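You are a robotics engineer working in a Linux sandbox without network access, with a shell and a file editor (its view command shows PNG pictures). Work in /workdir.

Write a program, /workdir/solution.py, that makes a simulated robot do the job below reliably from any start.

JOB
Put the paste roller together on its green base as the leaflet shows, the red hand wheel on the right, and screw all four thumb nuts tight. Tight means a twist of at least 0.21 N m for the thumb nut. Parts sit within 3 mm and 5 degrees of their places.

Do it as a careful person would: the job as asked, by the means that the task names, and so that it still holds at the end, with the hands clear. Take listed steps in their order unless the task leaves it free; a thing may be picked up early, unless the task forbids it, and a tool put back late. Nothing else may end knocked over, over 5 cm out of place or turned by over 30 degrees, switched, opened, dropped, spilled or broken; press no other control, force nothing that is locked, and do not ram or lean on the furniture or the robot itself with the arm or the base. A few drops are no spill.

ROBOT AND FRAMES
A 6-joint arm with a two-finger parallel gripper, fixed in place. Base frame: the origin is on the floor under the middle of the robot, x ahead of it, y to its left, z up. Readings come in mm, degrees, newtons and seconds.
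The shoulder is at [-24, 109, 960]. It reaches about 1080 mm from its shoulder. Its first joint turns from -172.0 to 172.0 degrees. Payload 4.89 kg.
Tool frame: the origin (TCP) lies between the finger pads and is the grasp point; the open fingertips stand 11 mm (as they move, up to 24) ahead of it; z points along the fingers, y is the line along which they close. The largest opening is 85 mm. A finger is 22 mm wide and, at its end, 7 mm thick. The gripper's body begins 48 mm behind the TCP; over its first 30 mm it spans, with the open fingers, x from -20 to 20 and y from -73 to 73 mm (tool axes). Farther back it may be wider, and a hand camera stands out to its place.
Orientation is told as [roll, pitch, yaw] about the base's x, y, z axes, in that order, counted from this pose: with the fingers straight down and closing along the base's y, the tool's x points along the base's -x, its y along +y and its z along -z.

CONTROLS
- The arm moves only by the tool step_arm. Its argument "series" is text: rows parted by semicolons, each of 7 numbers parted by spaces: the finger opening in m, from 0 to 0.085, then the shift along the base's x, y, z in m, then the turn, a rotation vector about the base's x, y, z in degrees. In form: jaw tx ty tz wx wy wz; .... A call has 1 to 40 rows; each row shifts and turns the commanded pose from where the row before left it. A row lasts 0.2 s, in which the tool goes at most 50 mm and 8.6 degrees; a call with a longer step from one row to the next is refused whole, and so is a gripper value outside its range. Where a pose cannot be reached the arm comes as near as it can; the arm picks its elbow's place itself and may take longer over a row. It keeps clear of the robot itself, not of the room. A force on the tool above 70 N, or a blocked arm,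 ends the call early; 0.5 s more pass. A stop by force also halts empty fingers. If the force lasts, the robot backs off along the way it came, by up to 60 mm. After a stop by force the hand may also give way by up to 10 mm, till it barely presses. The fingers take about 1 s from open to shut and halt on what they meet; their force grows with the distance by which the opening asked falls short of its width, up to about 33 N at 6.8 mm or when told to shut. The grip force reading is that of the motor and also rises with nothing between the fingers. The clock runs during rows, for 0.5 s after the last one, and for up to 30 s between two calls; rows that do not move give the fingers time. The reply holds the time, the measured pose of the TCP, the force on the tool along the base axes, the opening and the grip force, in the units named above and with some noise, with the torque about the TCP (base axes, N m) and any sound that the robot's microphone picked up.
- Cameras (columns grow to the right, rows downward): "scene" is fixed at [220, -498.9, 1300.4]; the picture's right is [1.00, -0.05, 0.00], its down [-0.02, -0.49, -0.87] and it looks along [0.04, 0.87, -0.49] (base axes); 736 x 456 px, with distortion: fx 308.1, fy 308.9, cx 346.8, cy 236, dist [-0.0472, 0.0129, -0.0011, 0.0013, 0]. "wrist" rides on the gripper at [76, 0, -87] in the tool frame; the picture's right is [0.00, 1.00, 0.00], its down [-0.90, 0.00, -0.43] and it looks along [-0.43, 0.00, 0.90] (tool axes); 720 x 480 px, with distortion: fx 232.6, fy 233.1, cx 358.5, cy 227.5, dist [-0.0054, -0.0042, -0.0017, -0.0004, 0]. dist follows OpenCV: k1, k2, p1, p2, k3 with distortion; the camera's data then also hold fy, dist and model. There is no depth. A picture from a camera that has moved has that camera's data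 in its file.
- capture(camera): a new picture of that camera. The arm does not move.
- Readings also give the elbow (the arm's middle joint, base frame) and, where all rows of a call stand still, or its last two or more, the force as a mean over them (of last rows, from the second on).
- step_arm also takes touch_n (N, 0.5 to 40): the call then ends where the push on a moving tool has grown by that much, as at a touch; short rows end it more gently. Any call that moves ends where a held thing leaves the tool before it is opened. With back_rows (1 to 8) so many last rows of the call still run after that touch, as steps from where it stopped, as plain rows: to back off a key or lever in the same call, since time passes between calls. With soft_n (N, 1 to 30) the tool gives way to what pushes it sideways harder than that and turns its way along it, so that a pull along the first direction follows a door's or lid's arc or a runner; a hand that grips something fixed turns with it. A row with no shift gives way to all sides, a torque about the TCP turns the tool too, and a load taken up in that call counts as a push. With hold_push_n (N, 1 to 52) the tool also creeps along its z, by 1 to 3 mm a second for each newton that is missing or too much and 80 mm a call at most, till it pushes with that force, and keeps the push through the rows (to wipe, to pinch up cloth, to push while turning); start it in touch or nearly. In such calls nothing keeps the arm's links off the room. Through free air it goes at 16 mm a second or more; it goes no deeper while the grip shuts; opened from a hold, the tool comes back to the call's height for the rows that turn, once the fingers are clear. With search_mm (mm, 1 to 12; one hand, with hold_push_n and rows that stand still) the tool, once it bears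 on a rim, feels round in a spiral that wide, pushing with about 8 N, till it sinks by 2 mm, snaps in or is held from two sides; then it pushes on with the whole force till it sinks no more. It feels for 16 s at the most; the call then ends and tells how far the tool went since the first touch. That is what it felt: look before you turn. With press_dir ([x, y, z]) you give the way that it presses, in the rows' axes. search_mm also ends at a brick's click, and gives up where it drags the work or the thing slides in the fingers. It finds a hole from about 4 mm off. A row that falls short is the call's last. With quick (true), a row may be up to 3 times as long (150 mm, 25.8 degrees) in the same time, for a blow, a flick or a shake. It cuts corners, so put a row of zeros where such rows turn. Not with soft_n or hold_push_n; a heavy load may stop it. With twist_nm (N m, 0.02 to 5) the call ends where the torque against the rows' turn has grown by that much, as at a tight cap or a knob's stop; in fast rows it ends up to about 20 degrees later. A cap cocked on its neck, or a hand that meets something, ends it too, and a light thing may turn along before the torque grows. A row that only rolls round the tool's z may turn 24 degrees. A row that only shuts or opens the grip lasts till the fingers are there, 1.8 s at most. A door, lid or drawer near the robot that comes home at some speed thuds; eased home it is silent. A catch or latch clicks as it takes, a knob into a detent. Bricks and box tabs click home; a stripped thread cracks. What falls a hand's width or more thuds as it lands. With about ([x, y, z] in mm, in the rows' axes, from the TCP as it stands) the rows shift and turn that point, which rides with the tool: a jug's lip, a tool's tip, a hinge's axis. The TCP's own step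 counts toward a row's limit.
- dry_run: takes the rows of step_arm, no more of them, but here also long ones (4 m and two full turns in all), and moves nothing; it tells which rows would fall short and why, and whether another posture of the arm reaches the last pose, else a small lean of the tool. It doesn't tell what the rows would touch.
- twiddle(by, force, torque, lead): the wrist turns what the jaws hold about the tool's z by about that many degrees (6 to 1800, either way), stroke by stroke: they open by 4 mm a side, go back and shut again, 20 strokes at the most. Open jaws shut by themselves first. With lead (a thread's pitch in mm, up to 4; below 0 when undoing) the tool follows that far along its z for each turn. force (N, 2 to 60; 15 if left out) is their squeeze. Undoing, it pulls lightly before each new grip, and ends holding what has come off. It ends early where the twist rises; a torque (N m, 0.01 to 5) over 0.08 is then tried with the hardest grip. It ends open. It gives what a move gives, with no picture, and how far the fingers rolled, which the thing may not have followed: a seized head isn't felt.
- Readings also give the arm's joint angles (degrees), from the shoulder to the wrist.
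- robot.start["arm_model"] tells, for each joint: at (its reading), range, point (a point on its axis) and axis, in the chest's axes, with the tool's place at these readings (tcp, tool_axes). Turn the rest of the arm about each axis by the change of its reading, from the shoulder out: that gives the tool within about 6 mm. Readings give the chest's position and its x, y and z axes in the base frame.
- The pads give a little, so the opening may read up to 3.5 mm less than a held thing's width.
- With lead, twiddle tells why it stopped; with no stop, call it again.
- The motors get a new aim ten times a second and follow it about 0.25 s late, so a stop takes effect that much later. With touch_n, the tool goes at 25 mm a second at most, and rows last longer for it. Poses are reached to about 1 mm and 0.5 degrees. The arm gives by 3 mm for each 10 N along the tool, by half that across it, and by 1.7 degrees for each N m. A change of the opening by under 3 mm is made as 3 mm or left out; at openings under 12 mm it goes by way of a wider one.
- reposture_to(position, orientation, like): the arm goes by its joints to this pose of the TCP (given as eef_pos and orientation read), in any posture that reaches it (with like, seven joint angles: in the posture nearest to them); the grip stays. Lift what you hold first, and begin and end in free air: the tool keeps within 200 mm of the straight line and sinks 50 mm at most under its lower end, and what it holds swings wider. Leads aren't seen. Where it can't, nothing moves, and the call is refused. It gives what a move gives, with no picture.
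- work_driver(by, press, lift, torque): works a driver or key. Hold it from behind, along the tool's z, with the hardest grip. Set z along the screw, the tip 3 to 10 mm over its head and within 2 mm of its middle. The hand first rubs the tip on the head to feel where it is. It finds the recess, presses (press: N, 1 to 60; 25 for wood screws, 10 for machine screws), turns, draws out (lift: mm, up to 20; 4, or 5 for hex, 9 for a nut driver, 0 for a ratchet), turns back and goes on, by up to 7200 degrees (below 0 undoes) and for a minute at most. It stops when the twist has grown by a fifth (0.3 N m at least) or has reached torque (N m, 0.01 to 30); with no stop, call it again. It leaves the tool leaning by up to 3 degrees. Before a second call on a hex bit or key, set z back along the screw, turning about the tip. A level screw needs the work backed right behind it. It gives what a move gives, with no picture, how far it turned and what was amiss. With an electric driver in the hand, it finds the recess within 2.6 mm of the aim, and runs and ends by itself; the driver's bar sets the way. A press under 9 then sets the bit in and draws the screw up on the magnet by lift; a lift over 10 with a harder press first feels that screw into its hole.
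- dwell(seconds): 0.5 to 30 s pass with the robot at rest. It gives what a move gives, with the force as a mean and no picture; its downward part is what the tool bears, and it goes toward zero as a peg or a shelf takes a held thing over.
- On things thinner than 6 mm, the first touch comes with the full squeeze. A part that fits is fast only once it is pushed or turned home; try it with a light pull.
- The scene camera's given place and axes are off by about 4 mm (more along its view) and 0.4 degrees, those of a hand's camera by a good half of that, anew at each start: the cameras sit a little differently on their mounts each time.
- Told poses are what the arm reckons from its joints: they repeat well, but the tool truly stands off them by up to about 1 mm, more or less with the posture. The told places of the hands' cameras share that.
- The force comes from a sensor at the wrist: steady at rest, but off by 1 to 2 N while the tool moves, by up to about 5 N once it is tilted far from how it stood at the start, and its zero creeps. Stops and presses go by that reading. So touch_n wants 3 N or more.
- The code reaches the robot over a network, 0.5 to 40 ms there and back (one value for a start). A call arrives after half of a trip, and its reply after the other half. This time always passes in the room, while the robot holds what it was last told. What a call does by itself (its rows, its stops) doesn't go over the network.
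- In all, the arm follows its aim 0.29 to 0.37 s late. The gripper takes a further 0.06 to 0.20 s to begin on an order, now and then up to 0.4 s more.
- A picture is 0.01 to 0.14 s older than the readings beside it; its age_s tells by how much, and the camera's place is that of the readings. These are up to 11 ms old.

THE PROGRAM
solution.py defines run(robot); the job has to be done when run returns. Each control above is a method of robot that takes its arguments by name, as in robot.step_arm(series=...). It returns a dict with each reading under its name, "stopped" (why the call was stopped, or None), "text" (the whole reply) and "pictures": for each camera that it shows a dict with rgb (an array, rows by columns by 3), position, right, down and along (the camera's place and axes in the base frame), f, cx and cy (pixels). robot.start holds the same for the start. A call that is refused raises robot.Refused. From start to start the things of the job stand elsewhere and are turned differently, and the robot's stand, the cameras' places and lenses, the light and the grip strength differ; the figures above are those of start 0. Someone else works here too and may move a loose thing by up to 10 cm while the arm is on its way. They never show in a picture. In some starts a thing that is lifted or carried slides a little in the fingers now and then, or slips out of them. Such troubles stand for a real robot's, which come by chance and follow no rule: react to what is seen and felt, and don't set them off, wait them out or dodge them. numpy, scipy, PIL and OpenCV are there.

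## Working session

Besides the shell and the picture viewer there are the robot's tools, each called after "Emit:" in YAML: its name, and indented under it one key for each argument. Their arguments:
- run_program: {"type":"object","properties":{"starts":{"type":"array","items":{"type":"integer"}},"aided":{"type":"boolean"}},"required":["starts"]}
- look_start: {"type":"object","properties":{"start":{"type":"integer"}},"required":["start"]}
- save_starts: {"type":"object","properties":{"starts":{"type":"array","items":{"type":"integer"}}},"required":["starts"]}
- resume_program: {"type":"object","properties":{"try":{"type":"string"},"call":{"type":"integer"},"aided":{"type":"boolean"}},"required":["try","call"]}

Start 0 reads:
t: 0.0
eef_pos: [313.4, 364.8, 1139.7]
orientation: [0.1, 0.0, 0.0]
ft_force: [0.0, 0.0, 0.0]
wrist_torque: [0.0, 0.0, 0.0]
grip_width: 85.2
finger_force: 0.1
joint angles: [37.6, -9.3, 0.0, 99.0, 89.8, 89.9, 37.6]
elbow: [1.1, -36.9, 1379.0]
chest position: [-0.2, -0.1, 960.0]
chest axes: [[1.0, 0.0, 0.0], [0.0, 1.0, 0.0], [0.0, 0.0, 1.0]]
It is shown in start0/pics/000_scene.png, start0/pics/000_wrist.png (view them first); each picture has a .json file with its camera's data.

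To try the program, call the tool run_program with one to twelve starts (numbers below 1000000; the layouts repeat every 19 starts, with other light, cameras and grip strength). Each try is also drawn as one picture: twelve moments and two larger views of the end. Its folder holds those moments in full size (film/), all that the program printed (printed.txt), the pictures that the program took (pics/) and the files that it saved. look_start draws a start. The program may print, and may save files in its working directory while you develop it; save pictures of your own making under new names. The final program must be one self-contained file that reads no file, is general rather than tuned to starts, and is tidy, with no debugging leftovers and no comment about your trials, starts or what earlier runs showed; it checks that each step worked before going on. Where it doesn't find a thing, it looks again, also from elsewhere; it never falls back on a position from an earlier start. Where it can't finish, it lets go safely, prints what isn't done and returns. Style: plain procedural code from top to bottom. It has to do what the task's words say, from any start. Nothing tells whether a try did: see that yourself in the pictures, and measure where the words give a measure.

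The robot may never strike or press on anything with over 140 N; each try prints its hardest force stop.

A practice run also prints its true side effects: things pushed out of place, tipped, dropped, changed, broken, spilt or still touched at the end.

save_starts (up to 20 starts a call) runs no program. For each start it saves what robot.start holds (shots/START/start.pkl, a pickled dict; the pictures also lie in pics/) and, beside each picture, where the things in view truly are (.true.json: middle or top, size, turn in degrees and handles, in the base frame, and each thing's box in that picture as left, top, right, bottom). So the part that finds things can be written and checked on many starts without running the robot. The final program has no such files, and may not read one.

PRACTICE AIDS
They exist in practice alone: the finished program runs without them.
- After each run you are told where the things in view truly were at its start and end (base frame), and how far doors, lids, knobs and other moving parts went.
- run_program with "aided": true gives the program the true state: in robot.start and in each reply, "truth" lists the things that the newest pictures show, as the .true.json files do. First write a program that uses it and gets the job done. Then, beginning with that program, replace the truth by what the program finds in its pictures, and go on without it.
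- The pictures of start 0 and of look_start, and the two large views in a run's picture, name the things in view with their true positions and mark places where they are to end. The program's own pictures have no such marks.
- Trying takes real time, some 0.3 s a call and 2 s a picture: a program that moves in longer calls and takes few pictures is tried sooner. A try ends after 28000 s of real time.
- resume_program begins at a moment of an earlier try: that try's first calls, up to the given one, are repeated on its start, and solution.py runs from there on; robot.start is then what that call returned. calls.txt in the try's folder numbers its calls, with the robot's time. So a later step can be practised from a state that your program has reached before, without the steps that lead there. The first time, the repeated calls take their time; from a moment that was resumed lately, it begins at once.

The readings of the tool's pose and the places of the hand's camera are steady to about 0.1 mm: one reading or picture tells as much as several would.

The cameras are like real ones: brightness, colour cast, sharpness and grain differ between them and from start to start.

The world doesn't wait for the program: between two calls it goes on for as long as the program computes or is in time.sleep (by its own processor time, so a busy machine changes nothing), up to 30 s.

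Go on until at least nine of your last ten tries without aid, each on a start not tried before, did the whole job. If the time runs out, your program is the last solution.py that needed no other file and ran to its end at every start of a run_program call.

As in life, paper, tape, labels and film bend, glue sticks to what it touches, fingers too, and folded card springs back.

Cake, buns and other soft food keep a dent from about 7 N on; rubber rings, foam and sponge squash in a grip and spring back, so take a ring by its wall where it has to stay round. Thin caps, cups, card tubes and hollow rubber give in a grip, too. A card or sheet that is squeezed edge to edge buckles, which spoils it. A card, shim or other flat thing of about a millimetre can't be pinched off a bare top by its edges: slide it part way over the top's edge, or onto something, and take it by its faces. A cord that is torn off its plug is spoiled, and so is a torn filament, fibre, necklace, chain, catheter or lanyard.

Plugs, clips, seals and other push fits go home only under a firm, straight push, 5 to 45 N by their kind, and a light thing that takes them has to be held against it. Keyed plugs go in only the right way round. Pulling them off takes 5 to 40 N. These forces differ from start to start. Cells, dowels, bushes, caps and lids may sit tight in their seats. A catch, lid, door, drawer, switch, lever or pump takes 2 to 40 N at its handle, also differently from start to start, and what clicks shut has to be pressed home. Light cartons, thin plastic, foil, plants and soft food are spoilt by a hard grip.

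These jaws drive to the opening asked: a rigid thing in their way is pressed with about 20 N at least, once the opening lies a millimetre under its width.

```bash
cd /workdir; ls -laR . | head -50; cat start0/pics/*.json
```

```text
.:
total 16
drwxr-xr-x  4 agent agent 4096 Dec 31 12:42 .
drwxr-xr-x 22 root  root  4096 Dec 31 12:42 ..
drwxr-xr-x  2 agent agent 4096 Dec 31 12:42 pics
drwxr-xr-x  3 agent agent 4096 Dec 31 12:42 start0

./pics:
total 8
drwxr-xr-x 2 agent agent 4096 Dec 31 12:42 .
drwxr-xr-x 4 agent agent 4096 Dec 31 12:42 ..

./start0:
total 12
drwxr-xr-x 3 agent agent 4096 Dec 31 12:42 .
drwxr-xr-x 4 agent agent 4096 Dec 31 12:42 ..
drwxr-xr-x 2 agent agent 4096 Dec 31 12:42 pics

./start0/pics:
total 840
drwxr-xr-x 2 agent agent   4096 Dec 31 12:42 .
drwxr-xr-x 3 agent agent   4096 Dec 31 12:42 ..
-rw-r--r-- 1 agent agent    275 Jan  1  1970 000_scene.json
-rw-r--r-- 1 agent agent 441688 Jan  1  1970 000_scene.png
-rw-r--r-- 1 agent agent    273 Jan  1  1970 000_wrist.json
-rw-r--r-- 1 agent agent 397874 Jan  1  1970 000_wrist.png
{"position": [220.0, -498.9, 1300.4], "right": [0.9989, -0.0468, 0.0], "down": [-0.0229, -0.4885, -0.8722], "along": [0.0408, 0.8713, -0.4891], "f": 308.1, "cx": 346.8, "cy": 236.0, "fy": 308.9, "dist": [-0.0472, 0.0129, -0.0011, 0.0013, 0], "model": "radial", "age_s": 0.03}{"position": [238.4, 364.2, 1227.4], "right": [0.0012, 1.0, 0.0023], "down": [0.9025, -0.002, 0.4308], "along": [0.4308, 0.0015, -0.9025], "f": 232.6, "cx": 358.5, "cy": 227.5, "fy": 233.1, "dist": [-0.0054, -0.0042, -0.0017, -0.0004, 0], "model": "radial", "age_s": 0.012}
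```

View /workdir/start0/pics/000_scene.png

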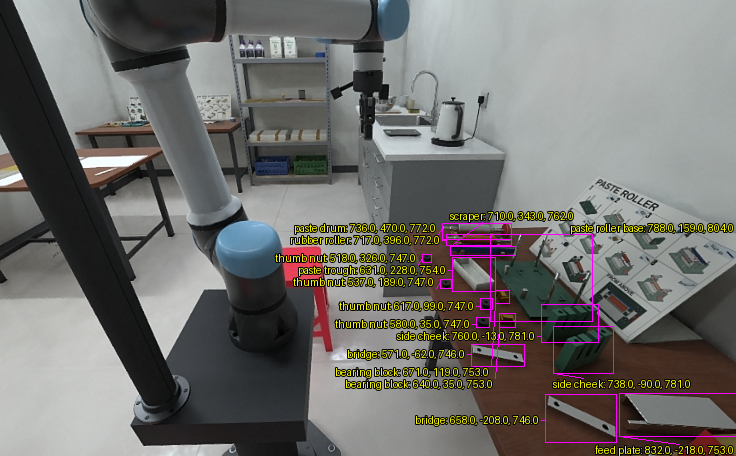

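View /workdir/start0/pics/000_wrist.png

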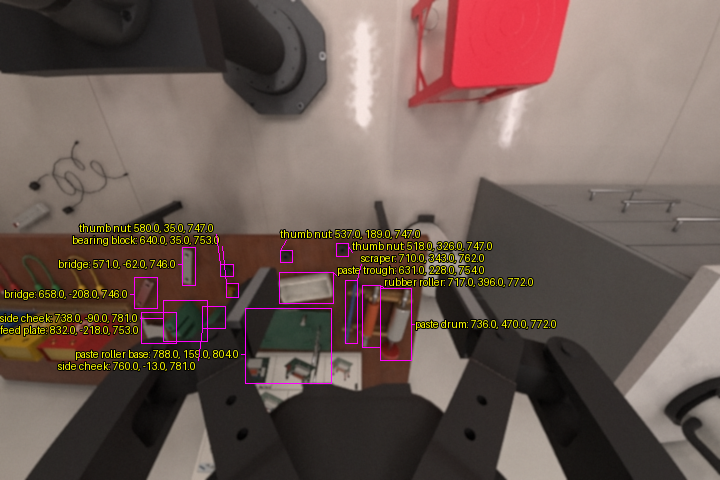

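Emit:
save_starts:
  starts: [0,1,2,3,4,5,6,7,8,9]

```text
shots/0: start.pkl, pics/000_scene.true.json, pics/000_wrist.true.json
shots/1: start.pkl, pics/000_scene.true.json, pics/000_wrist.true.json
shots/2: start.pkl, pics/000_scene.true.json, pics/000_wrist.true.json
shots/3: start.pkl, pics/000_scene.true.json, pics/000_wrist.true.json
shots/4: start.pkl, pics/000_scene.true.json, pics/000_wrist.true.json
shots/5: start.pkl, pics/000_scene.true.json, pics/000_wrist.true.json
shots/6: start.pkl, pics/000_scene.true.json, pics/000_wrist.true.json
shots/7: start.pkl, pics/000_scene.true.json, pics/000_wrist.true.json
shots/8: start.pkl, pics/000_scene.true.json, pics/000_wrist.true.json
shots/9: start.pkl, pics/000_scene.true.json, pics/000_wrist.true.json
```

```bash
cd /workdir; nproc; free -g; python3 -c "import cv2, scipy, numpy; print(cv2.__version__, scipy.__version__, numpy.__version__)"; python3 --version; pip list 2>/dev/null
```

```text
2
               total        used        free      shared  buff/cache   available
Mem:               3           0           3           0           0           3
Swap:              0           0           0
4.12.0 1.16.1 2.3.5
Python 3.13.15
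```

```bash
cd /workdir; cat shots/0/pics/000_scene.true.json; echo; python3 -c "
import pickle
s=pickle.load(open('shots/0/start.pkl','rb'))
for k,v in s.items():
    if k!='pictures': print(k,':',v)
print({k:(v if k!='rgb' else v.shape) for k,v in s['pictures']['wrist'].items()})
"; ls shots/0/pics
```

```text
{"time_s": 0.0, "things": [{"name": "paste roller base", "centre": [788.0, 159.0, 804.0], "size": [250.0, 155.0, 129.0], "yaw": -93.0, "tilt": 0, "foot_top_z": [740.0, 869.0], "box": [490, 234, 592, 321]}, {"name": "side cheek", "centre": [760.0, -13.0, 781.0], "size": [22.0, 104.0, 82.0], "yaw": -83.0, "tilt": 0, "foot_top_z": [740.0, 822.0], "box": [541, 304, 598, 342]}, {"name": "bearing block", "centre": [671.0, 119.0, 753.0], "size": [30.0, 24.0, 25.0], "yaw": -89.0, "tilt": 0, "foot_top_z": [740.0, 765.0], "box": [495, 290, 509, 303]}, {"name": "bridge", "centre": [658.0, -208.0, 746.0], "size": [22.0, 104.0, 12.0], "yaw": 52.0, "tilt": 0, "foot_top_z": [740.0, 752.0], "box": [545, 394, 616, 442]}, {"name": "side cheek", "centre": [738.0, -90.0, 781.0], "size": [22.0, 104.0, 82.0], "yaw": -75.0, "tilt": 0, "foot_top_z": [740.0, 822.0], "box": [553, 326, 613, 373]}, {"name": "bearing block", "centre": [640.0, 35.0, 753.0], "size": [30.0, 24.0, 25.0], "yaw": 165.0, "tilt": 0, "foot_top_z": [740.0, 765.0], "box": [499, 313, 515, 327]}, {"name": "bridge", "centre": [571.0, -62.0, 746.0], "size": [22.0, 104.0, 12.0], "yaw": -108.0, "tilt": 0, "foot_top_z": [740.0, 752.0], "box": [471, 344, 524, 366]}, {"name": "paste trough", "centre": [631.0, 228.0, 754.0], "size": [130.0, 58.0, 28.0], "yaw": 101.0, "tilt": 0, "foot_top_z": [740.0, 768.0], "box": [452, 257, 495, 291]}, {"name": "feed plate", "centre": [832.0, -218.0, 753.0], "size": [208.0, 56.0, 27.0], "yaw":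 173.0, "tilt": 0, "foot_top_z": [740.0, 767.0], "box": [619, 393, 739, 436]}, {"name": "paste drum", "centre": [736.0, 470.0, 772.0], "size": [233.0, 55.0, 55.0], "yaw": -8.0, "tilt": 0, "foot_top_z": [744.0, 800.0], "box": [442, 223, 511, 239]}, {"name": "rubber roller", "centre": [717.0, 396.0, 772.0], "size": [216.0, 30.0, 30.0], "yaw": -8.0, "tilt": 0, "foot_top_z": [757.0, 787.0], "box": [446, 234, 511, 245]}, {"name": "scraper", "centre": [710.0, 343.0, 762.0], "size": [208.0, 6.0, 24.0], "yaw": -8.0, "tilt": 0, "foot_top_z": [750.0, 774.0], "box": [450, 246, 515, 255]}, {"name": "thumb nut", "centre": [518.0, 326.0, 747.0], "size": [28.0, 28.0, 15.0], "yaw": -81.0, "tilt": 0, "foot_top_z": [740.0, 755.0], "box": [422, 254, 431, 262]}, {"name": "thumb nut", "centre": [537.0, 189.0, 747.0], "size": [28.0, 28.0, 15.0], "yaw": 14.0, "tilt": 0, "foot_top_z": [740.0, 755.0], "box": [440, 279, 451, 288]}, {"name": "thumb nut", "centre": [617.0, 99.0, 747.0], "size": [28.0, 28.0, 15.0], "yaw": -128.0, "tilt": 0, "foot_top_z": [740.0, 755.0], "box": [480, 298, 492, 309]}, {"name": "thumb nut", "centre": [580.0, 35.0, 747.0], "size": [28.0, 28.0, 15.0], "yaw": 49.0, "tilt": 0, "foot_top_z": [740.0, 755.0], "box": [476, 317, 489, 327]}]}
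stopped : None
text : t: 0.0
eef_pos: [313.4, 364.8, 1139.7]
orientation: [0.1, 0.0, 0.0]
ft_force: [0.0, 0.0, 0.0]
wrist_torque: [0.0, 0.0, 0.0]
grip_width: 85.2
finger_force: 0.1
joint angles: [37.6, -9.3, 0.0, 99.0, 89.8, 89.9, 37.6]
elbow: [1.1, -36.9, 1379.0]
chest position: [-0.2, -0.1, 960.0]
chest axes: [[1.0, 0.0, 0.0], [0.0, 1.0, 0.0], [0.0, 0.0, 1.0]]
t : 0.0
eef_pos : [313.4, 364.8, 1139.7]
orientation : [0.1, 0.0, 0.0]
ft_force : [0.0, 0.0, 0.0]
wrist_torque : [0.0, 0.0, 0.0]
grip_width : 85.2
finger_force : 0.1
joint angles : [37.6, -9.3, 0.0, 99.0, 89.8, 89.9, 37.6]
elbow : [1.1, -36.9, 1379.0]
chest position : [-0.2, -0.1, 960.0]
chest axes : [[1.0, 0.0, 0.0], [0.0, 1.0, 0.0], [0.0, 0.0, 1.0]]
arm_model : {'at': [37.61, -9.34, 0.0, 99.03, 89.79, 89.92, 37.64], 'range': [[-170.0, 170.0], [-95.0, 112.0], [0.0, 0.0], [2.0, 164.0], [-66.0, 273.0], [-170.0, 170.0], [-175.0, 175.0]], 'point': [[60.0, 0.0, 0.0], [-24.2, 109.3, 0.0], [-24.2, 109.3, 0.0], [1.1, -36.5, 419.4], [311.6, 202.7, 421.5], [234.1, 303.3, 421.5], [313.4, 364.5, 321.6]], 'axis': [[0.0, 0.0, 1.0], [-0.6102, 0.7922, 0.0], [0.0, 0.0, 0.0], [-0.6102, 0.7922, 0.0], [0.6102, -0.7922, 0.0], [-0.7922, -0.6102, -0.0017], [0.0005, 0.0021, -1.0]], 'slides': [False, False, False, False, False, False, False], 'tcp': [313.5, 364.8, 179.6], 'tool_axes': [[-1.0, 0.0007, -0.0005], [0.0007, 1.0, 0.0021], [0.0005, 0.0021, -1.0]]}
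{'position': array([ 238.4,  364.2, 1227.4]), 'right': array([0.0012, 1.    , 0.0023]), 'down': array([ 0.9025, -0.002 ,  0.4308]), 'along': array([ 0.4308,  0.0015, -0.9025]), 'f': 232.6, 'cx': 358.5, 'cy': 227.5, 'fy': 233.1, 'dist': array([-0.0054, -0.0042, -0.0017, -0.0004,  0.    ]), 'model': 'radial', 'age_s': 0.012, 'rgb': (480, 720, 3)}
000_scene.json
000_scene.png
000_scene.true.json
000_wrist.json
000_wrist.png
000_wrist.true.json
```

Emit:
save_starts:
  starts: [10,11,12,13,14,15,16,17,18]

```text
shots/10: start.pkl, pics/000_scene.true.json, pics/000_wrist.true.json
shots/11: start.pkl, pics/000_scene.true.json, pics/000_wrist.true.json
shots/12: start.pkl, pics/000_scene.true.json, pics/000_wrist.true.json
shots/13: start.pkl, pics/000_scene.true.json, pics/000_wrist.true.json
shots/14: start.pkl, pics/000_scene.true.json, pics/000_wrist.true.json
shots/15: start.pkl, pics/000_scene.true.json, pics/000_wrist.true.json
shots/16: start.pkl, pics/000_scene.true.json, pics/000_wrist.true.json
shots/17: start.pkl, pics/000_scene.true.json, pics/000_wrist.true.json
shots/18: start.pkl, pics/000_scene.true.json, pics/000_wrist.true.json
```

Emit:
look_start:
  start: 1

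```text
t: 0.0
eef_pos: [403.7, 367.7, 1141.2]
orientation: [0.0, 0.0, 0.1]
ft_force: [0.0, 0.0, 0.0]
wrist_torque: [0.0, 0.0, 0.0]
grip_width: 85.3
finger_force: 0.0
joint angles: [31.5, -0.9, 0.0, 91.2, 90.3, 89.9, 31.4]
elbow: [51.1, 2.0, 1385.0]
chest position: [-0.1, -0.0, 960.1]
chest axes: [[1.0, 0.0, 0.0], [0.0, 1.0, 0.0], [0.0, 0.0, 1.0]]
pictures: runs/003_start1/pics/000_scene.png, runs/003_start1/pics/000_wrist.png
```

View /workdir/runs/003_start1/pics/000_scene.png

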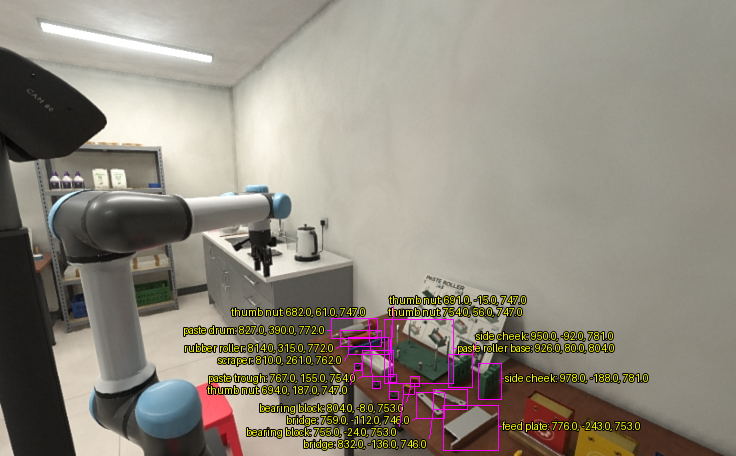

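```bash
cd /workdir; python3 -c "
import pickle,json
for i in range(19):
    s=pickle.load(open(f'shots/{i}/start.pkl','rb'))
    print('==',i,s['eef_pos'],s['chest position'],s['pictures']['scene']['position'],s['pictures']['scene']['along'],s['pictures']['wrist']['f'],s['pictures']['wrist']['rgb'].shape, s['pictures']['wrist']['position']-s['eef_pos'], s['pictures']['wrist']['along'])
    T={}
    for c in ('scene','wrist'):
        for t in json.load(open(f'shots/{i}/pics/000_{c}.true.json'))['things']:
            T[(t['name'],tuple(t['centre']))]=t
    if i<4:
      for k in sorted(T): t=T[k]; print('  ',t['name'],t['centre'],t['size'],t['yaw'],t['tilt'],t['foot_top_z'], {a:b for a,b in t.items() if a not in ('name','centre','size','yaw','tilt','foot_top_z','box')})
    else:
      print(len(T),[(t['centre'],t['yaw'],t['size']) for t in T.values() if 'base' in t['name']])
"
```

```text
== 0 [313.4, 364.8, 1139.7] [-0.2, -0.1, 960.0] [ 220.  -498.9 1300.4] [ 0.0408  0.8713 -0.4891] 232.6 (480, 720, 3) [-75.   -0.6  87.7] [ 0.4308  0.0015 -0.9025]
   bearing block [640.0, 35.0, 753.0] [30.0, 24.0, 25.0] 165.0 0 [740.0, 765.0] {}
   bearing block [671.0, 119.0, 753.0] [30.0, 24.0, 25.0] -89.0 0 [740.0, 765.0] {}
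   bridge [571.0, -62.0, 746.0] [22.0, 104.0, 12.0] -108.0 0 [740.0, 752.0] {}
   bridge [658.0, -208.0, 746.0] [22.0, 104.0, 12.0] 52.0 0 [740.0, 752.0] {}
   feed plate [832.0, -218.0, 753.0] [208.0, 56.0, 27.0] 173.0 0 [740.0, 767.0] {}
   paste drum [736.0, 470.0, 772.0] [233.0, 55.0, 55.0] -8.0 0 [744.0, 800.0] {}
   paste roller base [788.0, 159.0, 804.0] [250.0, 155.0, 129.0] -93.0 0 [740.0, 869.0] {}
   paste trough [631.0, 228.0, 754.0] [130.0, 58.0, 28.0] 101.0 0 [740.0, 768.0] {}
   rubber roller [717.0, 396.0, 772.0] [216.0, 30.0, 30.0] -8.0 0 [757.0, 787.0] {}
   scraper [710.0, 343.0, 762.0] [208.0, 6.0, 24.0] -8.0 0 [750.0, 774.0] {}
   side cheek [738.0, -90.0, 781.0] [22.0, 104.0, 82.0] -75.0 0 [740.0, 822.0] {}
   side cheek [760.0, -13.0, 781.0] [22.0, 104.0, 82.0] -83.0 0 [740.0, 822.0] {}
   thumb nut [518.0, 326.0, 747.0] [28.0, 28.0, 15.0] -81.0 0 [740.0, 755.0] {}
   thumb nut [537.0, 189.0, 747.0] [28.0, 28.0, 15.0] 14.0 0 [740.0, 755.0] {}
   thumb nut [580.0, 35.0, 747.0] [28.0, 28.0, 15.0] 49.0 0 [740.0, 755.0] {}
   thumb nut [617.0, 99.0, 747.0] [28.0, 28.0, 15.0] -128.0 0 [740.0, 755.0] {}
== 1 [403.7, 367.7, 1141.2] [-0.1, -0.0, 960.1] [  50.7 -649.  1460.8] [ 0.5726  0.7988 -0.1846] 232.6 (480, 720, 3) [-75.    0.7  88. ] [ 0.4303  0.0012 -0.9027]
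   bearing block [755.0, -24.0, 753.0] [30.0, 24.0, 25.0] -76.0 0 [740.0, 765.0] {}
   bearing block [804.0, -8.0, 753.0] [30.0, 24.0, 25.0] 122.0 0 [740.0, 765.0] {}
   bridge [759.0, -112.0, 746.0] [22.0, 104.0, 12.0] 170.0 0 [740.0, 752.0] {}
   bridge [832.0, -136.0, 746.0] [22.0, 104.0, 12.0] 16.0 0 [740.0, 752.0] {}
   feed plate [776.0, -243.0, 753.0] [208.0, 56.0, 27.0] 176.0 0 [740.0, 767.0] {}
   paste drum [827.0, 390.0, 772.0] [233.0, 55.0, 55.0] -4.0 0 [744.0, 800.0] {}
   paste roller base [926.0, 80.0, 804.0] [250.0, 155.0, 129.0] -87.0 0 [740.0, 869.0] {}
   paste trough [767.0, 155.0, 754.0] [130.0, 58.0, 28.0] -91.0 0 [740.0, 768.0] {}
   rubber roller [814.0, 315.0, 772.0] [216.0, 30.0, 30.0] -4.0 0 [757.0, 787.0] {}
   scraper [810.0, 261.0, 762.0] [208.0, 6.0, 24.0] -4.0 0 [750.0, 774.0] {}
   side cheek [950.0, -92.0, 781.0] [22.0, 104.0, 82.0] -90.0 0 [740.0, 822.0] {}
   side cheek [978.0, -188.0, 781.0] [22.0, 104.0, 82.0] -86.0 0 [740.0, 822.0] {}
   thumb nut [682.0, 61.0, 747.0] [28.0, 28.0, 15.0] -107.0 0 [740.0, 755.0] {}
   thumb nut [691.0, -15.0, 747.0] [28.0, 28.0, 15.0] -70.0 0 [740.0, 755.0] {}
   thumb nut [694.0, 187.0, 747.0] [28.0, 28.0, 15.0] -167.0 0 [740.0, 755.0] {}
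   thumb nut [754.0, 56.0, 747.0] [28.0, 28.0, 15.0] -87.0 0 [740.0, 755.0] {}
== 2 [485.1, 275.8, 1109.1] [-0.2, 0.2, 960.1] [ 221.   499.7 1300.3] [ 0.7765 -0.2639 -0.5722] 232.6 (480, 720, 3) [-75.    0.2  87.6] [ 4.319e-01 -3.000e-04 -9.020e-01]
   bearing block [476.0, 254.0, 753.0] [30.0, 24.0, 25.0] 99.0 0 [740.0, 765.0] {}
   bearing block [507.0, -120.0, 753.0] [30.0, 24.0, 25.0] 16.0 0 [740.0, 765.0] {}
   bridge [562.0, -57.0, 746.0] [22.0, 104.0, 12.0] -81.0 0 [740.0, 752.0] {}
   bridge [610.0, -143.0, 746.0] [22.0, 104.0, 12.0] -96.0 0 [740.0, 752.0] {}
   feed plate [574.0, -250.0, 753.0] [208.0, 56.0, 27.0] 13.0 0 [740.0, 767.0] {}
   paste drum [669.0, 470.0, 772.0] [233.0, 55.0, 55.0] -4.0 0 [744.0, 800.0] {}
   paste roller base [734.0, 167.0, 804.0] [250.0, 155.0, 129.0] -86.0 0 [740.0, 869.0] {}
   paste trough [572.0, 176.0, 754.0] [130.0, 58.0, 28.0] -93.0 0 [740.0, 768.0] {}
   rubber roller [655.0, 395.0, 772.0] [216.0, 30.0, 30.0] -4.0 0 [757.0, 787.0] {}
   scraper [651.0, 341.0, 762.0] [208.0, 6.0, 24.0] -4.0 0 [750.0, 774.0] {}
   side cheek [699.0, -56.0, 781.0] [22.0, 104.0, 82.0] -174.0 0 [740.0, 822.0] {}
   side cheek [799.0, -153.0, 781.0] [22.0, 104.0, 82.0] 70.0 0 [740.0, 822.0] {}
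   thumb nut [479.0, 178.0, 747.0] [28.0, 28.0, 15.0] -170.0 0 [740.0, 755.0] {}
   thumb nut [495.0, 2.0, 747.0] [28.0, 28.0, 15.0] -28.0 0 [740.0, 755.0] {}
   thumb nut [537.0, 285.0, 747.0] [28.0, 28.0, 15.0] -136.0 0 [740.0, 755.0] {}
   thumb nut [612.0, 27.0, 747.0] [28.0, 28.0, 15.0] -177.0 0 [740.0, 755.0] {}
== 3 [559.6, 146.8, 1067.7] [-0.1, 0.1, 960.1] [ 400.   649.  1300.2] [ 0.0047 -0.7557 -0.6549] 232.6 (480, 720, 3) [-76.2   0.6  88.1] [ 4.307e-01 -8.000e-04 -9.025e-01]
   bearing block [726.0, -45.0, 753.0] [30.0, 24.0, 25.0] -84.0 0 [740.0, 765.0] {}
   bearing block [804.0, -33.0, 753.0] [30.0, 24.0, 25.0] 57.0 0 [740.0, 765.0] {}
   bridge [580.0, -101.0, 746.0] [22.0, 104.0, 12.0] -90.0 0 [740.0, 752.0] {}
   bridge [637.0, -35.0, 746.0] [22.0, 104.0, 12.0] 121.0 0 [740.0, 752.0] {}
   feed plate [724.0, -177.0, 753.0] [208.0, 56.0, 27.0] -1.0 0 [740.0, 767.0] {}
   paste drum [675.0, 442.0, 772.0] [233.0, 55.0, 55.0] 11.0 0 [744.0, 800.0] {}
   paste roller base [784.0, 141.0, 804.0] [250.0, 155.0, 129.0] -91.0 0 [740.0, 869.0] {}
   paste trough [629.0, 194.0, 754.0] [130.0, 58.0, 28.0] -104.0 0 [740.0, 768.0] {}
   rubber roller [681.0, 366.0, 772.0] [216.0, 30.0, 30.0] 11.0 0 [757.0, 787.0] {}
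   scraper [691.0, 313.0, 762.0] [208.0, 6.0, 24.0] 11.0 0 [750.0, 774.0] {}
   side cheek [726.0, -253.0, 781.0] [22.0, 104.0, 82.0] 82.0 0 [740.0, 822.0] {}
   side cheek [876.0, -117.0, 781.0] [22.0, 104.0, 82.0] -91.0 0 [740.0, 822.0] {}
   thumb nut [535.0, 280.0, 747.0] [28.0, 28.0, 15.0] -121.0 0 [740.0, 755.0] {}
   thumb nut [538.0, 196.0, 747.0] [28.0, 28.0, 15.0] 105.0 0 [740.0, 755.0] {}
   thumb nut [543.0, 137.0, 747.0] [28.0, 28.0, 15.0] -62.0 0 [740.0, 755.0] {}
   thumb nut [575.0, 54.0, 747.0] [28.0, 28.0, 15.0] -73.0 0 [740.0, 755.0] {}
== 4 [492.0, 189.7, 1137.3] [-0.1, 0.1, 959.8] [ 400.6  649.2 1300.2] [ 0.4517 -0.6526 -0.6083] 232.6 (480, 720, 3) [-75.3   0.8  87.9] [ 0.43   -0.0014 -0.9028]
16 [([812.0, 164.0, 804.0], -93.0, [250.0, 155.0, 129.0])]
== 5 [579.7, -151.6, 1128.5] [-0.1, -0.1, 960.0] [ 220.9 -499.4 1300.3] [ 0.6748  0.5239 -0.5198] 232.6 (480, 720, 3) [-76.4   0.2  87.9] [ 4.295e-01 -5.000e-04 -9.031e-01]
16 [([727.0, 126.0, 804.0], -88.0, [250.0, 155.0, 129.0])]
== 6 [439.7, -221.6, 1084.2] [0.0, -0.0, 960.0] [  50.7  649.1 1300.6] [ 0.5524 -0.7378 -0.388 ] 232.6 (480, 720, 3) [-75.5  -1.1  88.3] [ 0.429  -0.0016 -0.9033]
16 [([929.0, 64.0, 804.0], -94.0, [250.0, 155.0, 129.0])]
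== 7 [529.2, -185.3, 1087.0] [0.2, 0.1, 959.9] [ 220.7  499.4 1460.2] [ 0.6101 -0.5086 -0.6075] 232.6 (480, 720, 3) [-76.4   0.7  87.7] [ 0.43    0.0014 -0.9029]
16 [([831.0, 28.0, 804.0], -96.0, [250.0, 155.0, 129.0])]
== 8 [447.8, 395.6, 1131.3] [0.0, 0.1, 960.0] [  51.2  500.  1300.7] [ 9.692e-01 -6.000e-04 -2.464e-01] 232.6 (480, 720, 3) [-76.3  -0.5  88. ] [ 4.307e-01  7.000e-04 -9.025e-01]
16 [([878.0, 117.0, 804.0], -96.0, [250.0, 155.0, 129.0])]
== 9 [381.5, 303.5, 1090.3] [0.0, 0.1, 959.9] [ 400.2 -649.  1300.2] [ 0.1346  0.7729 -0.6201] 232.6 (480, 720, 3) [-75.6   1.3  87.9] [ 4.306e-01  2.000e-04 -9.026e-01]
16 [([830.0, 54.0, 804.0], -87.0, [250.0, 155.0, 129.0])]
== 10 [514.1, 170.6, 1092.9] [0.0, -0.0, 960.0] [ 220.4  499.1 1300.3] [ 0.3282 -0.7552 -0.5674] 232.6 (480, 720, 3) [-75.4  -1.1  87.9] [ 4.300e-01 -7.000e-04 -9.028e-01]
16 [([786.0, 65.0, 804.0], -88.0, [250.0, 155.0, 129.0])]
== 11 [356.0, 358.0, 1140.4] [-0.1, 0.2, 960.0] [  50.9 -649.4 1300.4] [ 0.7218  0.4783 -0.5002] 232.6 (480, 720, 3) [-77.   -0.1  88.3] [ 0.4314  0.0016 -0.9022]
16 [([933.0, 47.0, 804.0], -85.0, [250.0, 155.0, 129.0])]
== 12 [254.6, 376.0, 1051.0] [-0.2, 0.2, 960.1] [ 400.   499.9 1459.8] [-0.0454 -0.0857 -0.9953] 232.6 (480, 720, 3) [-75.    0.2  88. ] [ 4.311e-01 -3.000e-04 -9.023e-01]
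16 [([764.0, 242.0, 804.0], -95.0, [250.0, 155.0, 129.0])]
== 13 [427.2, -283.6, 1119.0] [0.0, 0.0, 960.1] [ 220.4  499.1 1300.2] [ 0.3063 -0.7572 -0.5769] 232.6 (480, 720, 3) [-74.7  -0.4  87.9] [ 0.4323  0.001  -0.9017]
16 [([828.0, 100.0, 804.0], -92.0, [250.0, 155.0, 129.0])]
== 14 [360.3, -245.8, 1049.9] [-0.2, -0.0, 960.0] [  51.1  499.8 1300.5] [ 0.8708 -0.1126 -0.4787] 232.6 (480, 720, 3) [-76.8  -0.6  88. ] [ 4.309e-01 -2.000e-04 -9.025e-01]
16 [([862.0, 159.0, 804.0], -94.0, [250.0, 155.0, 129.0])]
== 15 [522.9, 108.2, 1131.7] [0.1, 0.1, 960.2] [ 221.   499.4 1300.5] [ 0.7679 -0.4409 -0.4647] 232.6 (480, 720, 3) [-76.7   0.9  88.3] [ 4.296e-01  1.000e-04 -9.030e-01]
16 [([767.0, 40.0, 804.0], -90.0, [250.0, 155.0, 129.0])]
== 16 [620.0, 137.9, 1045.8] [0.1, -0.0, 960.1] [  50.5 -499.  1300.5] [ 0.3806  0.8209 -0.4258] 232.6 (480, 720, 3) [-76.2  -0.1  87.9] [ 0.4295 -0.0012 -0.903 ]
16 [([856.0, 206.0, 804.0], -88.0, [250.0, 155.0, 129.0])]
== 17 [577.1, -145.1, 1087.7] [0.0, 0.0, 960.0] [  51.   499.6 1300.3] [ 0.7568 -0.3051 -0.5781] 232.6 (480, 720, 3) [-76.5   0.3  87.9] [ 4.297e-01  6.000e-04 -9.030e-01]
16 [([907.0, 169.0, 804.0], -89.0, [250.0, 155.0, 129.0])]
== 18 [496.1, 168.5, 1128.9] [-0.2, 0.1, 960.0] [  50.9 -499.9 1460.2] [ 0.7631  0.0947 -0.6393] 232.6 (480, 720, 3) [-75.   -0.6  87.7] [ 4.300e-01 -7.000e-04 -9.028e-01]
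16 [([822.0, 101.0, 804.0], -93.0, [250.0, 155.0, 129.0])]
```

```bash
mkdir -p /workdir/dev && cd /workdir && cat > dev/lib0.py <<'EOF'
import numpy as np, cv2, pickle, json
from scipy.spatial.transform import Rotation as Rot
R0 = np.diag([-1.0, 1.0, -1.0])
S = {}
def ori(roll=0, pitch=0, yaw=0):
    return Rot.from_euler('xyz', [roll, pitch, yaw], degrees=True).as_matrix() @ R0
def note(r):
    S['r'] = r
    S['p'] = np.array(r['eef_pos'], float)
    S['R'] = ori(*r['orientation'])
    return r
def init(robot):
    S['robot'] = robot; note(robot.start); S['jaw'] = 85.0; S['n'] = 0
def move(p, R=None, jaw=None, step=45, turn=8, hold=1, **kw):
    if jaw is not None: S['jaw'] = jaw
    R = S['R'] if R is None else R
    d = np.array(p, float) - S['p']
    w = Rot.from_matrix(R @ S['R'].T).as_rotvec(degrees=True)
    n = int(max(1, np.ceil(np.linalg.norm(d) / step), np.ceil(np.linalg.norm(w) / turn)))
    row = '%.5f %.6f %.6f %.6f %.4f %.4f %.4f' % (S['jaw'] / 1000, *(d / n / 1000), *(w / n))
    rows = [row] * n + ['%.5f 0 0 0 0 0 0' % (S['jaw'] / 1000)] * hold
    r = note(S['robot'].step_arm(series='; '.join(rows), **kw))
    print('move', np.round(p, 1), '->', r['eef_pos'], r['orientation'], r['stopped'], r['joint angles'], list(r['pictures']))
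    return r
def snap(name):
    r = S['robot'].capture(camera='wrist')
    pickle.dump(r, open('%s.pkl' % name, 'wb'))
    return r
EOF
cat dev/lib0.py > solution.py; cat >> solution.py <<'EOF'
def run(robot):
    init(robot)
    r = move([600, 160, 1050], ori(0, 0, 0)); print(r['text']); snap('a0')
    move([800, 160, 1050], ori(0, -10, 0)); snap('a1')
    move([900, 160, 1010], ori(0, -25, 0)); snap('a2')
    move([900, 60, 1010], ori(0, -25, 0)); snap('a3')
    move([900, 260, 1010], ori(0, -25, 0)); snap('a4')
    move([800, 160, 930], ori(0, -15, 0)); snap('a5')
    move([730, 400, 900], ori(0, 0, 0)); snap('a6')
    move([640, 200, 860], ori(0, 0, 0)); snap('a7')
    move([640, 30, 830], ori(0, 0, 0)); snap('a8')
    move([640, 30, 880], ori(0, 0, 0))
    move([760, -50, 880], ori(0, 0, 0)); snap('a9')
    r = move([830, -218, 880], ori(0, 0, 0)); r = snap('a10'); print(r['text']); print(r.keys()); print(r['truth'])
EOF
```

```text
(no output)
```

Emit:
run_program:
  starts: [0]
  aided: true

```text
start 0: the program ran to its end; ended at 22 s after 23 calls; force stops 0; side effects: none; picture: runs/004_start0/film.png
truly, at the start (base frame, mm): paste roller base middle [788.0, 159.0, 804.0], turned -93.0 degrees; side cheek middle [760.0, -13.0, 781.0], turned -83.0 degrees; bearing block middle [671.0, 119.0, 753.0], turned -89.0 degrees; bridge middle [658.0, -208.0, 746.0], turned 52.0 degrees; side cheek middle [738.0, -90.0, 781.0], turned -75.0 degrees; bearing block middle [640.0, 35.0, 753.0], turned 165.0 degrees; bridge middle [571.0, -62.0, 746.0], turned -108.0 degrees; paste trough middle [631.0, 228.0, 754.0], turned 101.0 degrees; feed plate middle [832.0, -218.0, 753.0], turned 173.0 degrees; paste drum middle [736.0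, 470.0, 772.0], turned -8.0 degrees; rubber roller middle [717.0, 396.0, 772.0], turned -8.0 degrees; scraper middle [710.0, 343.0, 762.0], turned -8.0 degrees; thumb nut middle [518.0, 326.0, 747.0], turned -81.0 degrees; thumb nut middle [537.0, 189.0, 747.0], turned 14.0 degrees; thumb nut middle [617.0, 99.0, 747.0], turned -128.0 degrees; thumb nut middle [580.0, 35.0, 747.0], turned 49.0 degrees
truly, at the end (base frame, mm): paste roller base middle [788.0, 159.0, 804.0], turned -93.0 degrees; side cheek middle [760.0, -13.0, 781.0], turned -83.0 degrees; bearing block middle [671.0, 119.0, 753.0], turned -89.0 degrees; bridge middle [658.0, -208.0, 746.0], turned 52.0 degrees; side cheek middle [738.0, -90.0, 781.0], turned -75.0 degrees; bearing block middle [640.0, 35.0, 753.0], turned 165.0 degrees; bridge middle [571.0, -62.0, 746.0], turned -108.0 degrees; paste trough middle [631.0, 228.0, 754.0], turned 101.0 degrees; feed plate middle [832.0, -218.0, 753.0], turned 173.0 degrees; paste drum middle [736.0, 470.0, 772.0], turned -8.0 degrees; rubber roller middle [717.0, 396.0, 772.0], turned -8.0 degrees; scraper middle [710.0, 343.0, 762.0], turned -8.0 degrees; thumb nut middle [518.0, 326.0, 747.0], turned -81.0 degrees; thumb nut middle [537.0, 189.0, 747.0], turned 14.0 degrees; thumb nut middle [617.0, 99.0, 747.0], turned -128.0 degrees; thumb nut middle [580.0, 35.0, 747.0], turned 49.0 degrees
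0.3, -0.1] None [-15.0, 35.2, 0.0, 83.0, 118.0, 90.3, -14.9] []
move [ 830 -218  880] -> [829.5, -218.0, 879.6] [0.1, -0.1, -0.1] None [-25.5, 48.0, 0.0, 60.2, 108.3, 89.8, -25.4] []
taken
dict_keys(['stopped', 'text', 'taken', 'truth', 'pictures'])
[{'name': 'paste roller base', 'centre': [788.0, 159.0, 804.0], 'size': [250.0, 155.0, 129.0], 'yaw': -93.0, 'tilt': 0, 'foot_top_z': [740.0, 869.0]}, {'name': 'side cheek', 'centre': [760.0, -13.0, 781.0], 'size': [22.0, 104.0, 82.0], 'yaw': -83.0, 'tilt': 0, 'foot_top_z': [740.0, 822.0]}, {'name': 'bearing block', 'centre': [671.0, 119.0, 753.0], 'size': [30.0, 24.0, 25.0], 'yaw': -89.0, 'tilt': 0, 'foot_top_z': [740.0, 765.0]}, {'name': 'bridge', 'centre': [658.0, -208.0, 746.0], 'size': [22.0, 104.0, 12.0], 'yaw': 52.0, 'tilt': 0, 'foot_top_z': [740.0, 752.0]}, {'name': 'side cheek', 'centre': [738.0, -90.0, 781.0], 'size': [22.0, 104.0, 82.0], 'yaw': -75.0, 'tilt': 0, 'foot_top_z': [740.0, 822.0]}, {'name': 'bearing block', 'centre': [640.0, 35.0, 753.0], 'size': [30.0, 24.0, 25.0], 'yaw': 165.0, 'tilt': 0, 'foot_top_z': [740.0, 765.0]}, {'name': 'bridge', 'centre': [571.0, -62.0, 746.0], 'size': [22.0, 104.0, 12.0], 'yaw': -108.0, 'tilt': 0, 'foot_top_z': [740.0, 752.0]}, {'name': 'paste trough', 'centre': [631.0, 228.0, 754.0], 'size': [130.0, 58.0, 28.0], 'yaw': 101.0, 'tilt': 0, 'foot_top_z': [740.0, 768.0]}, {'name': 'feed plate', 'centre': [832.0, -218.0, 753.0], 'size': [208.0, 56.0, 27.0], 'yaw': 173.0, 'tilt': 0, 'foot_top_z': [740.0, 767.0]}, {'name': 'paste drum', 'centre': [736.0, 470.0, 772.0], 'size': [233.0, 55.0, 55.0], 'yaw': -8.0, 'tilt': 0, 'foot_top_z': [744.0, 800.0]}, {'name': 'rubber roller', 'centre': [717.0, 396.0, 772.0], 'size': [216.0, 30.0, 30.0], 'yaw': -8.0, 'tilt': 0, 'foot_top_z': [757.0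, 787.0]}, {'name': 'scraper', 'centre': [710.0, 343.0, 762.0], 'size': [208.0, 6.0, 24.0], 'yaw': -8.0, 'tilt': 0, 'foot_top_z': [750.0, 774.0]}, {'name': 'thumb nut', 'centre': [518.0, 326.0, 747.0], 'size': [28.0, 28.0, 15.0], 'yaw': -81.0, 'tilt': 0, 'foot_top_z': [740.0, 755.0]}, {'name': 'thumb nut', 'centre': [537.0, 189.0, 747.0], 'size': [28.0, 28.0, 15.0], 'yaw': 14.0, 'tilt': 0, 'foot_top_z': [740.0, 755.0]}, {'name': 'thumb nut', 'centre': [617.0, 99.0, 747.0], 'size': [28.0, 28.0, 15.0], 'yaw': -128.0, 'tilt': 0, 'foot_top_z': [740.0, 755.0]}, {'name': 'thumb nut', 'centre': [580.0, 35.0, 747.0], 'size': [28.0, 28.0, 15.0], 'yaw': 49.0, 'tilt': 0, 'foot_top_z': [740.0, 755.0]}]
```

```bash
cd /workdir; ls -R runs/004_start0; cat runs/004_start0/printed.txt | cut -c1-250; cat runs/004_start0/calls.txt | cut -c1-200
```

```text
runs/004_start0:
a0.pkl
a1.pkl
a10.pkl
a2.pkl
a3.pkl
a4.pkl
a5.pkl
a6.pkl
a7.pkl
a8.pkl
a9.pkl
calls.txt
film
film.png
pics
printed.txt
solution.py

runs/004_start0/film:
00_0s.png
01_0s.png
02_6s.png
03_6s.png
04_6s.png
05_11s.png
06_11s.png
07_17s.png
08_17s.png
09_17s.png
10_22s.png
11_22s.png

runs/004_start0/pics:
000_scene.json
000_scene.png
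000_wrist.json
000_wrist.png
002_wrist.json
002_wrist.png
004_wrist.json
004_wrist.png
007_wrist.json
007_wrist.png
009_wrist.json
009_wrist.png
011_wrist.json
011_wrist.png
014_wrist.json
014_wrist.png
016_wrist.json
016_wrist.png
018_wrist.json
018_wrist.png
021_wrist.json
021_wrist.png
024_wrist.json
024_wrist.png
026_wrist.json
026_wrist.png
move [ 600  160 1050] -> [599.5, 159.1, 1049.6] [0.1, 0.0, -0.1] None [2.6, 8.7, 0.0, 94.4, 103.1, 89.9, 2.6] []
t: 2.7
eef_pos: [599.5, 159.1, 1049.6]
orientation: [0.1, 0.0, -0.1]
ft_force: [-0.3, 0.4, -0.2]
wrist_torque: [-0.06, -0.03, 0.0]
grip_width: 85.2
finger_force: 0.0
joint angles: [2.6, 8.7, 0.0, 94.4, 103.1, 89.9, 2.6]
elbow: [123.9, 10.0, 1380.1]
joints allow a turn about the tool's z of: [170.0, -170.0]
chest position: [-0.2, -0.1, 960.0]
chest axes: [[1.0, -0.0001, 0.0], [0.0001, 1.0, 0.0], [0.0, 0.0, 1.0]]
move [ 800  160 1050] -> [800.2, 160.8, 1050.0] [-0.2, -10.0, 0.0] None [2.2, 30.7, 0.0, 67.2, 107.9, 90.6, 2.3] []
move [ 900  160 1010] -> [899.8, 159.6, 1010.0] [0.1, -24.7, -0.1] None [2.0, 40.0, 0.0, 64.4, 129.1, 90.7, 1.9] []
move [ 900   60 1010] -> [900.7, 59.8, 1010.1] [0.1, -25.3, -0.1] None [-5.8, 37.8, 0.0, 68.5, 131.4, 87.4, -5.1] []
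move [ 900  260 1010] -> [899.5, 260.6, 1010.1] [-0.1, -25.1, 0.2] None [9.6, 44.0, 0.0, 57.5, 126.3, 94.1, 8.5] []
move [800 160 930] -> [799.8, 159.4, 930.9] [0.3, -15.1, 0.2] None [2.0, 33.6, 0.0, 83.0, 131.6, 90.2, 1.8] []
move [730 400 900] -> [730.9, 400.9, 899.0] [-0.2, 0.0, -0.1] None [21.0, 44.5, 0.0, 63.7, 108.0, 90.2, 21.2] []
move [640 200 860] -> [639.6, 199.2, 860.2] [-0.1, 0.0, -0.2] None [6.4, 26.2, 0.0, 101.4, 127.6, 90.1, 6.6] []
move [640  30 830] -> [639.8, 29.6, 829.8] [0.1, 0.0, 0.4] None [-10.5, 25.5, 0.0, 108.5, 133.9, 89.9, -10.8] []
move [640  30 880] -> [640.0, 30.7, 880.3] [0.1, 0.0, -0.1] None [-10.3, 20.9, 0.0, 105.9, 126.7, 89.9, -10.2] []
move [760 -50 880] -> [760.5, -50.9, 879.5] [-0.3, 0.3, -0.1] None [-15.0, 35.2, 0.0, 83.0, 118.0, 90.3, -14.9] []
move [ 830 -218  880] -> [829.5, -218.0, 879.6] [0.1, -0.1, -0.1] None [-25.5, 48.0, 0.0, 60.2, 108.3, 89.8, -25.4] []
taken
dict_keys(['stopped', 'text', 'taken', 'truth', 'pictures'])
[{'name': 'paste roller base', 'centre': [788.0, 159.0, 804.0], 'size': [250.0, 155.0, 129.0], 'yaw': -93.0, 'tilt': 0, 'foot_top_z': [740.0, 869.0]}, {'name': 'side cheek', 'centre': [760.0, -13.0, 781.0], 'size': [22.0, 104.0, 82.0], 'yaw': -83.0, 
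1 2.7 s step_arm
2 2.7 s capture
3 4.6 s step_arm
4 4.6 s capture
5 6.1 s step_arm
6 6.1 s capture
7 7.6 s step_arm
8 7.6 s capture
9 9.5 s step_arm
10 9.5 s capture
11 11.2 s step_arm
12 11.2 s capture
13 13.3 s step_arm
14 13.3 s capture
15 15.2 s step_arm
16 15.2 s capture
17 16.9 s step_arm
18 16.9 s capture
19 18.2 s step_arm
20 19.9 s step_arm
21 19.9 s capture
22 21.8 s step_arm
23 21.8 s capture
```

View /workdir/runs/004_start0/film.png

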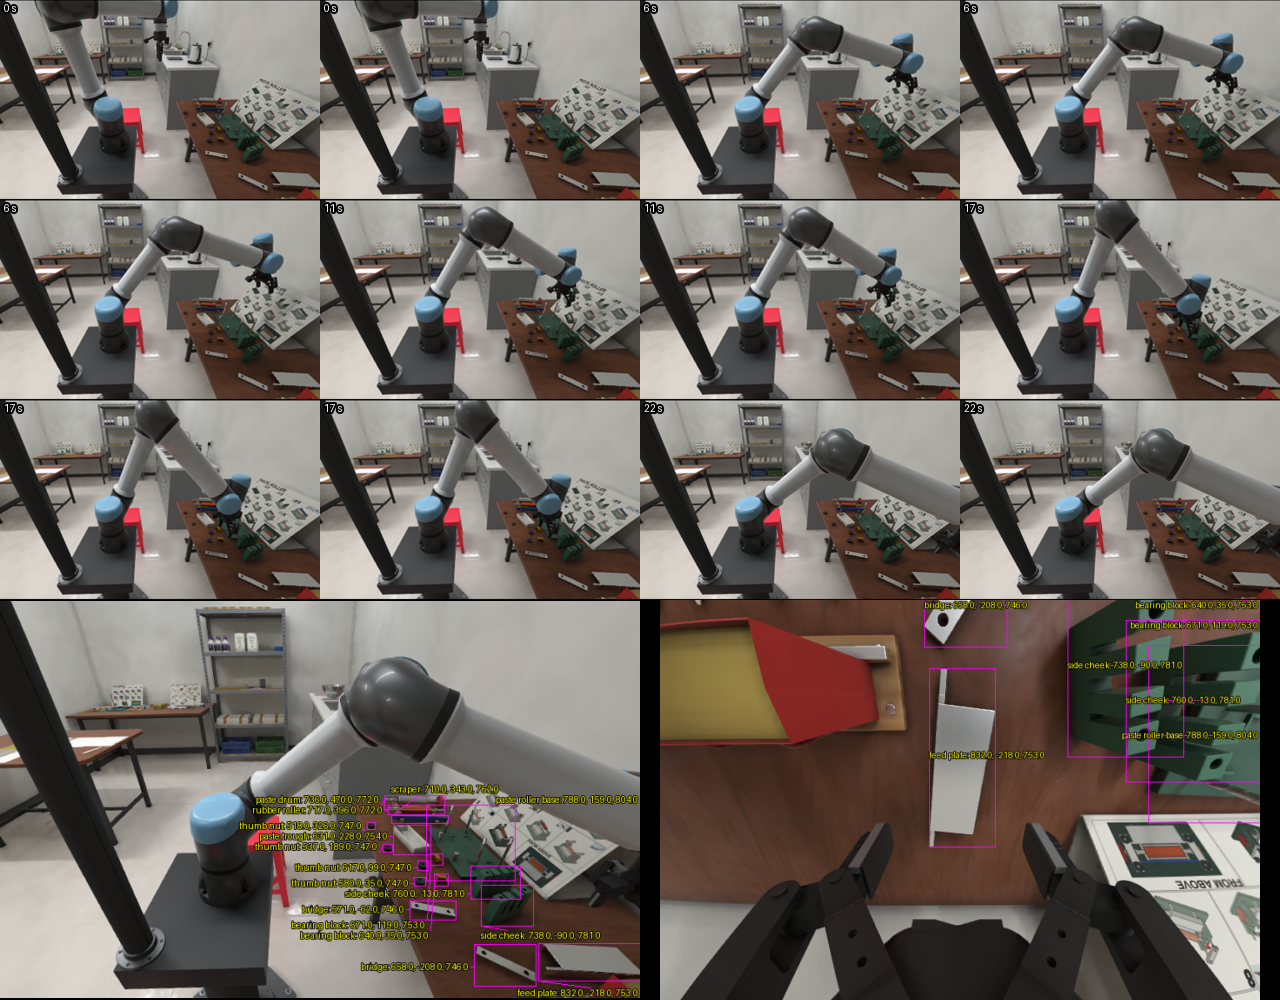

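```bash
cd /workdir; mkdir -p v; cat > dev/show.py <<'EOF'
import sys,pickle,cv2,numpy as np
def load(p):
    if p.endswith('.pkl'):
        return pickle.load(open(p,'rb'))['pictures']['wrist']['rgb'][:,:,::-1].copy()
    return cv2.imread(p)
if __name__=='__main__':
    im=load(sys.argv[1]); out=sys.argv[2]; sc=float(sys.argv[3]) if len(sys.argv)>3 else 2
    im=im[::-1,::-1]
    if len(sys.argv)>4:
        x0,y0,x1,y1=map(int,sys.argv[4:8]); im=im[y0:y1,x0:x1]
    cv2.imwrite(out,cv2.resize(im,None,fx=sc,fy=sc,interpolation=cv2.INTER_CUBIC))
EOF
for i in 0 1 2 3 4 5 6 7 8 9 10; do python3 dev/show.py runs/004_start0/a$i.pkl v/a$i.png 2; done
```

```text
(no output)
```

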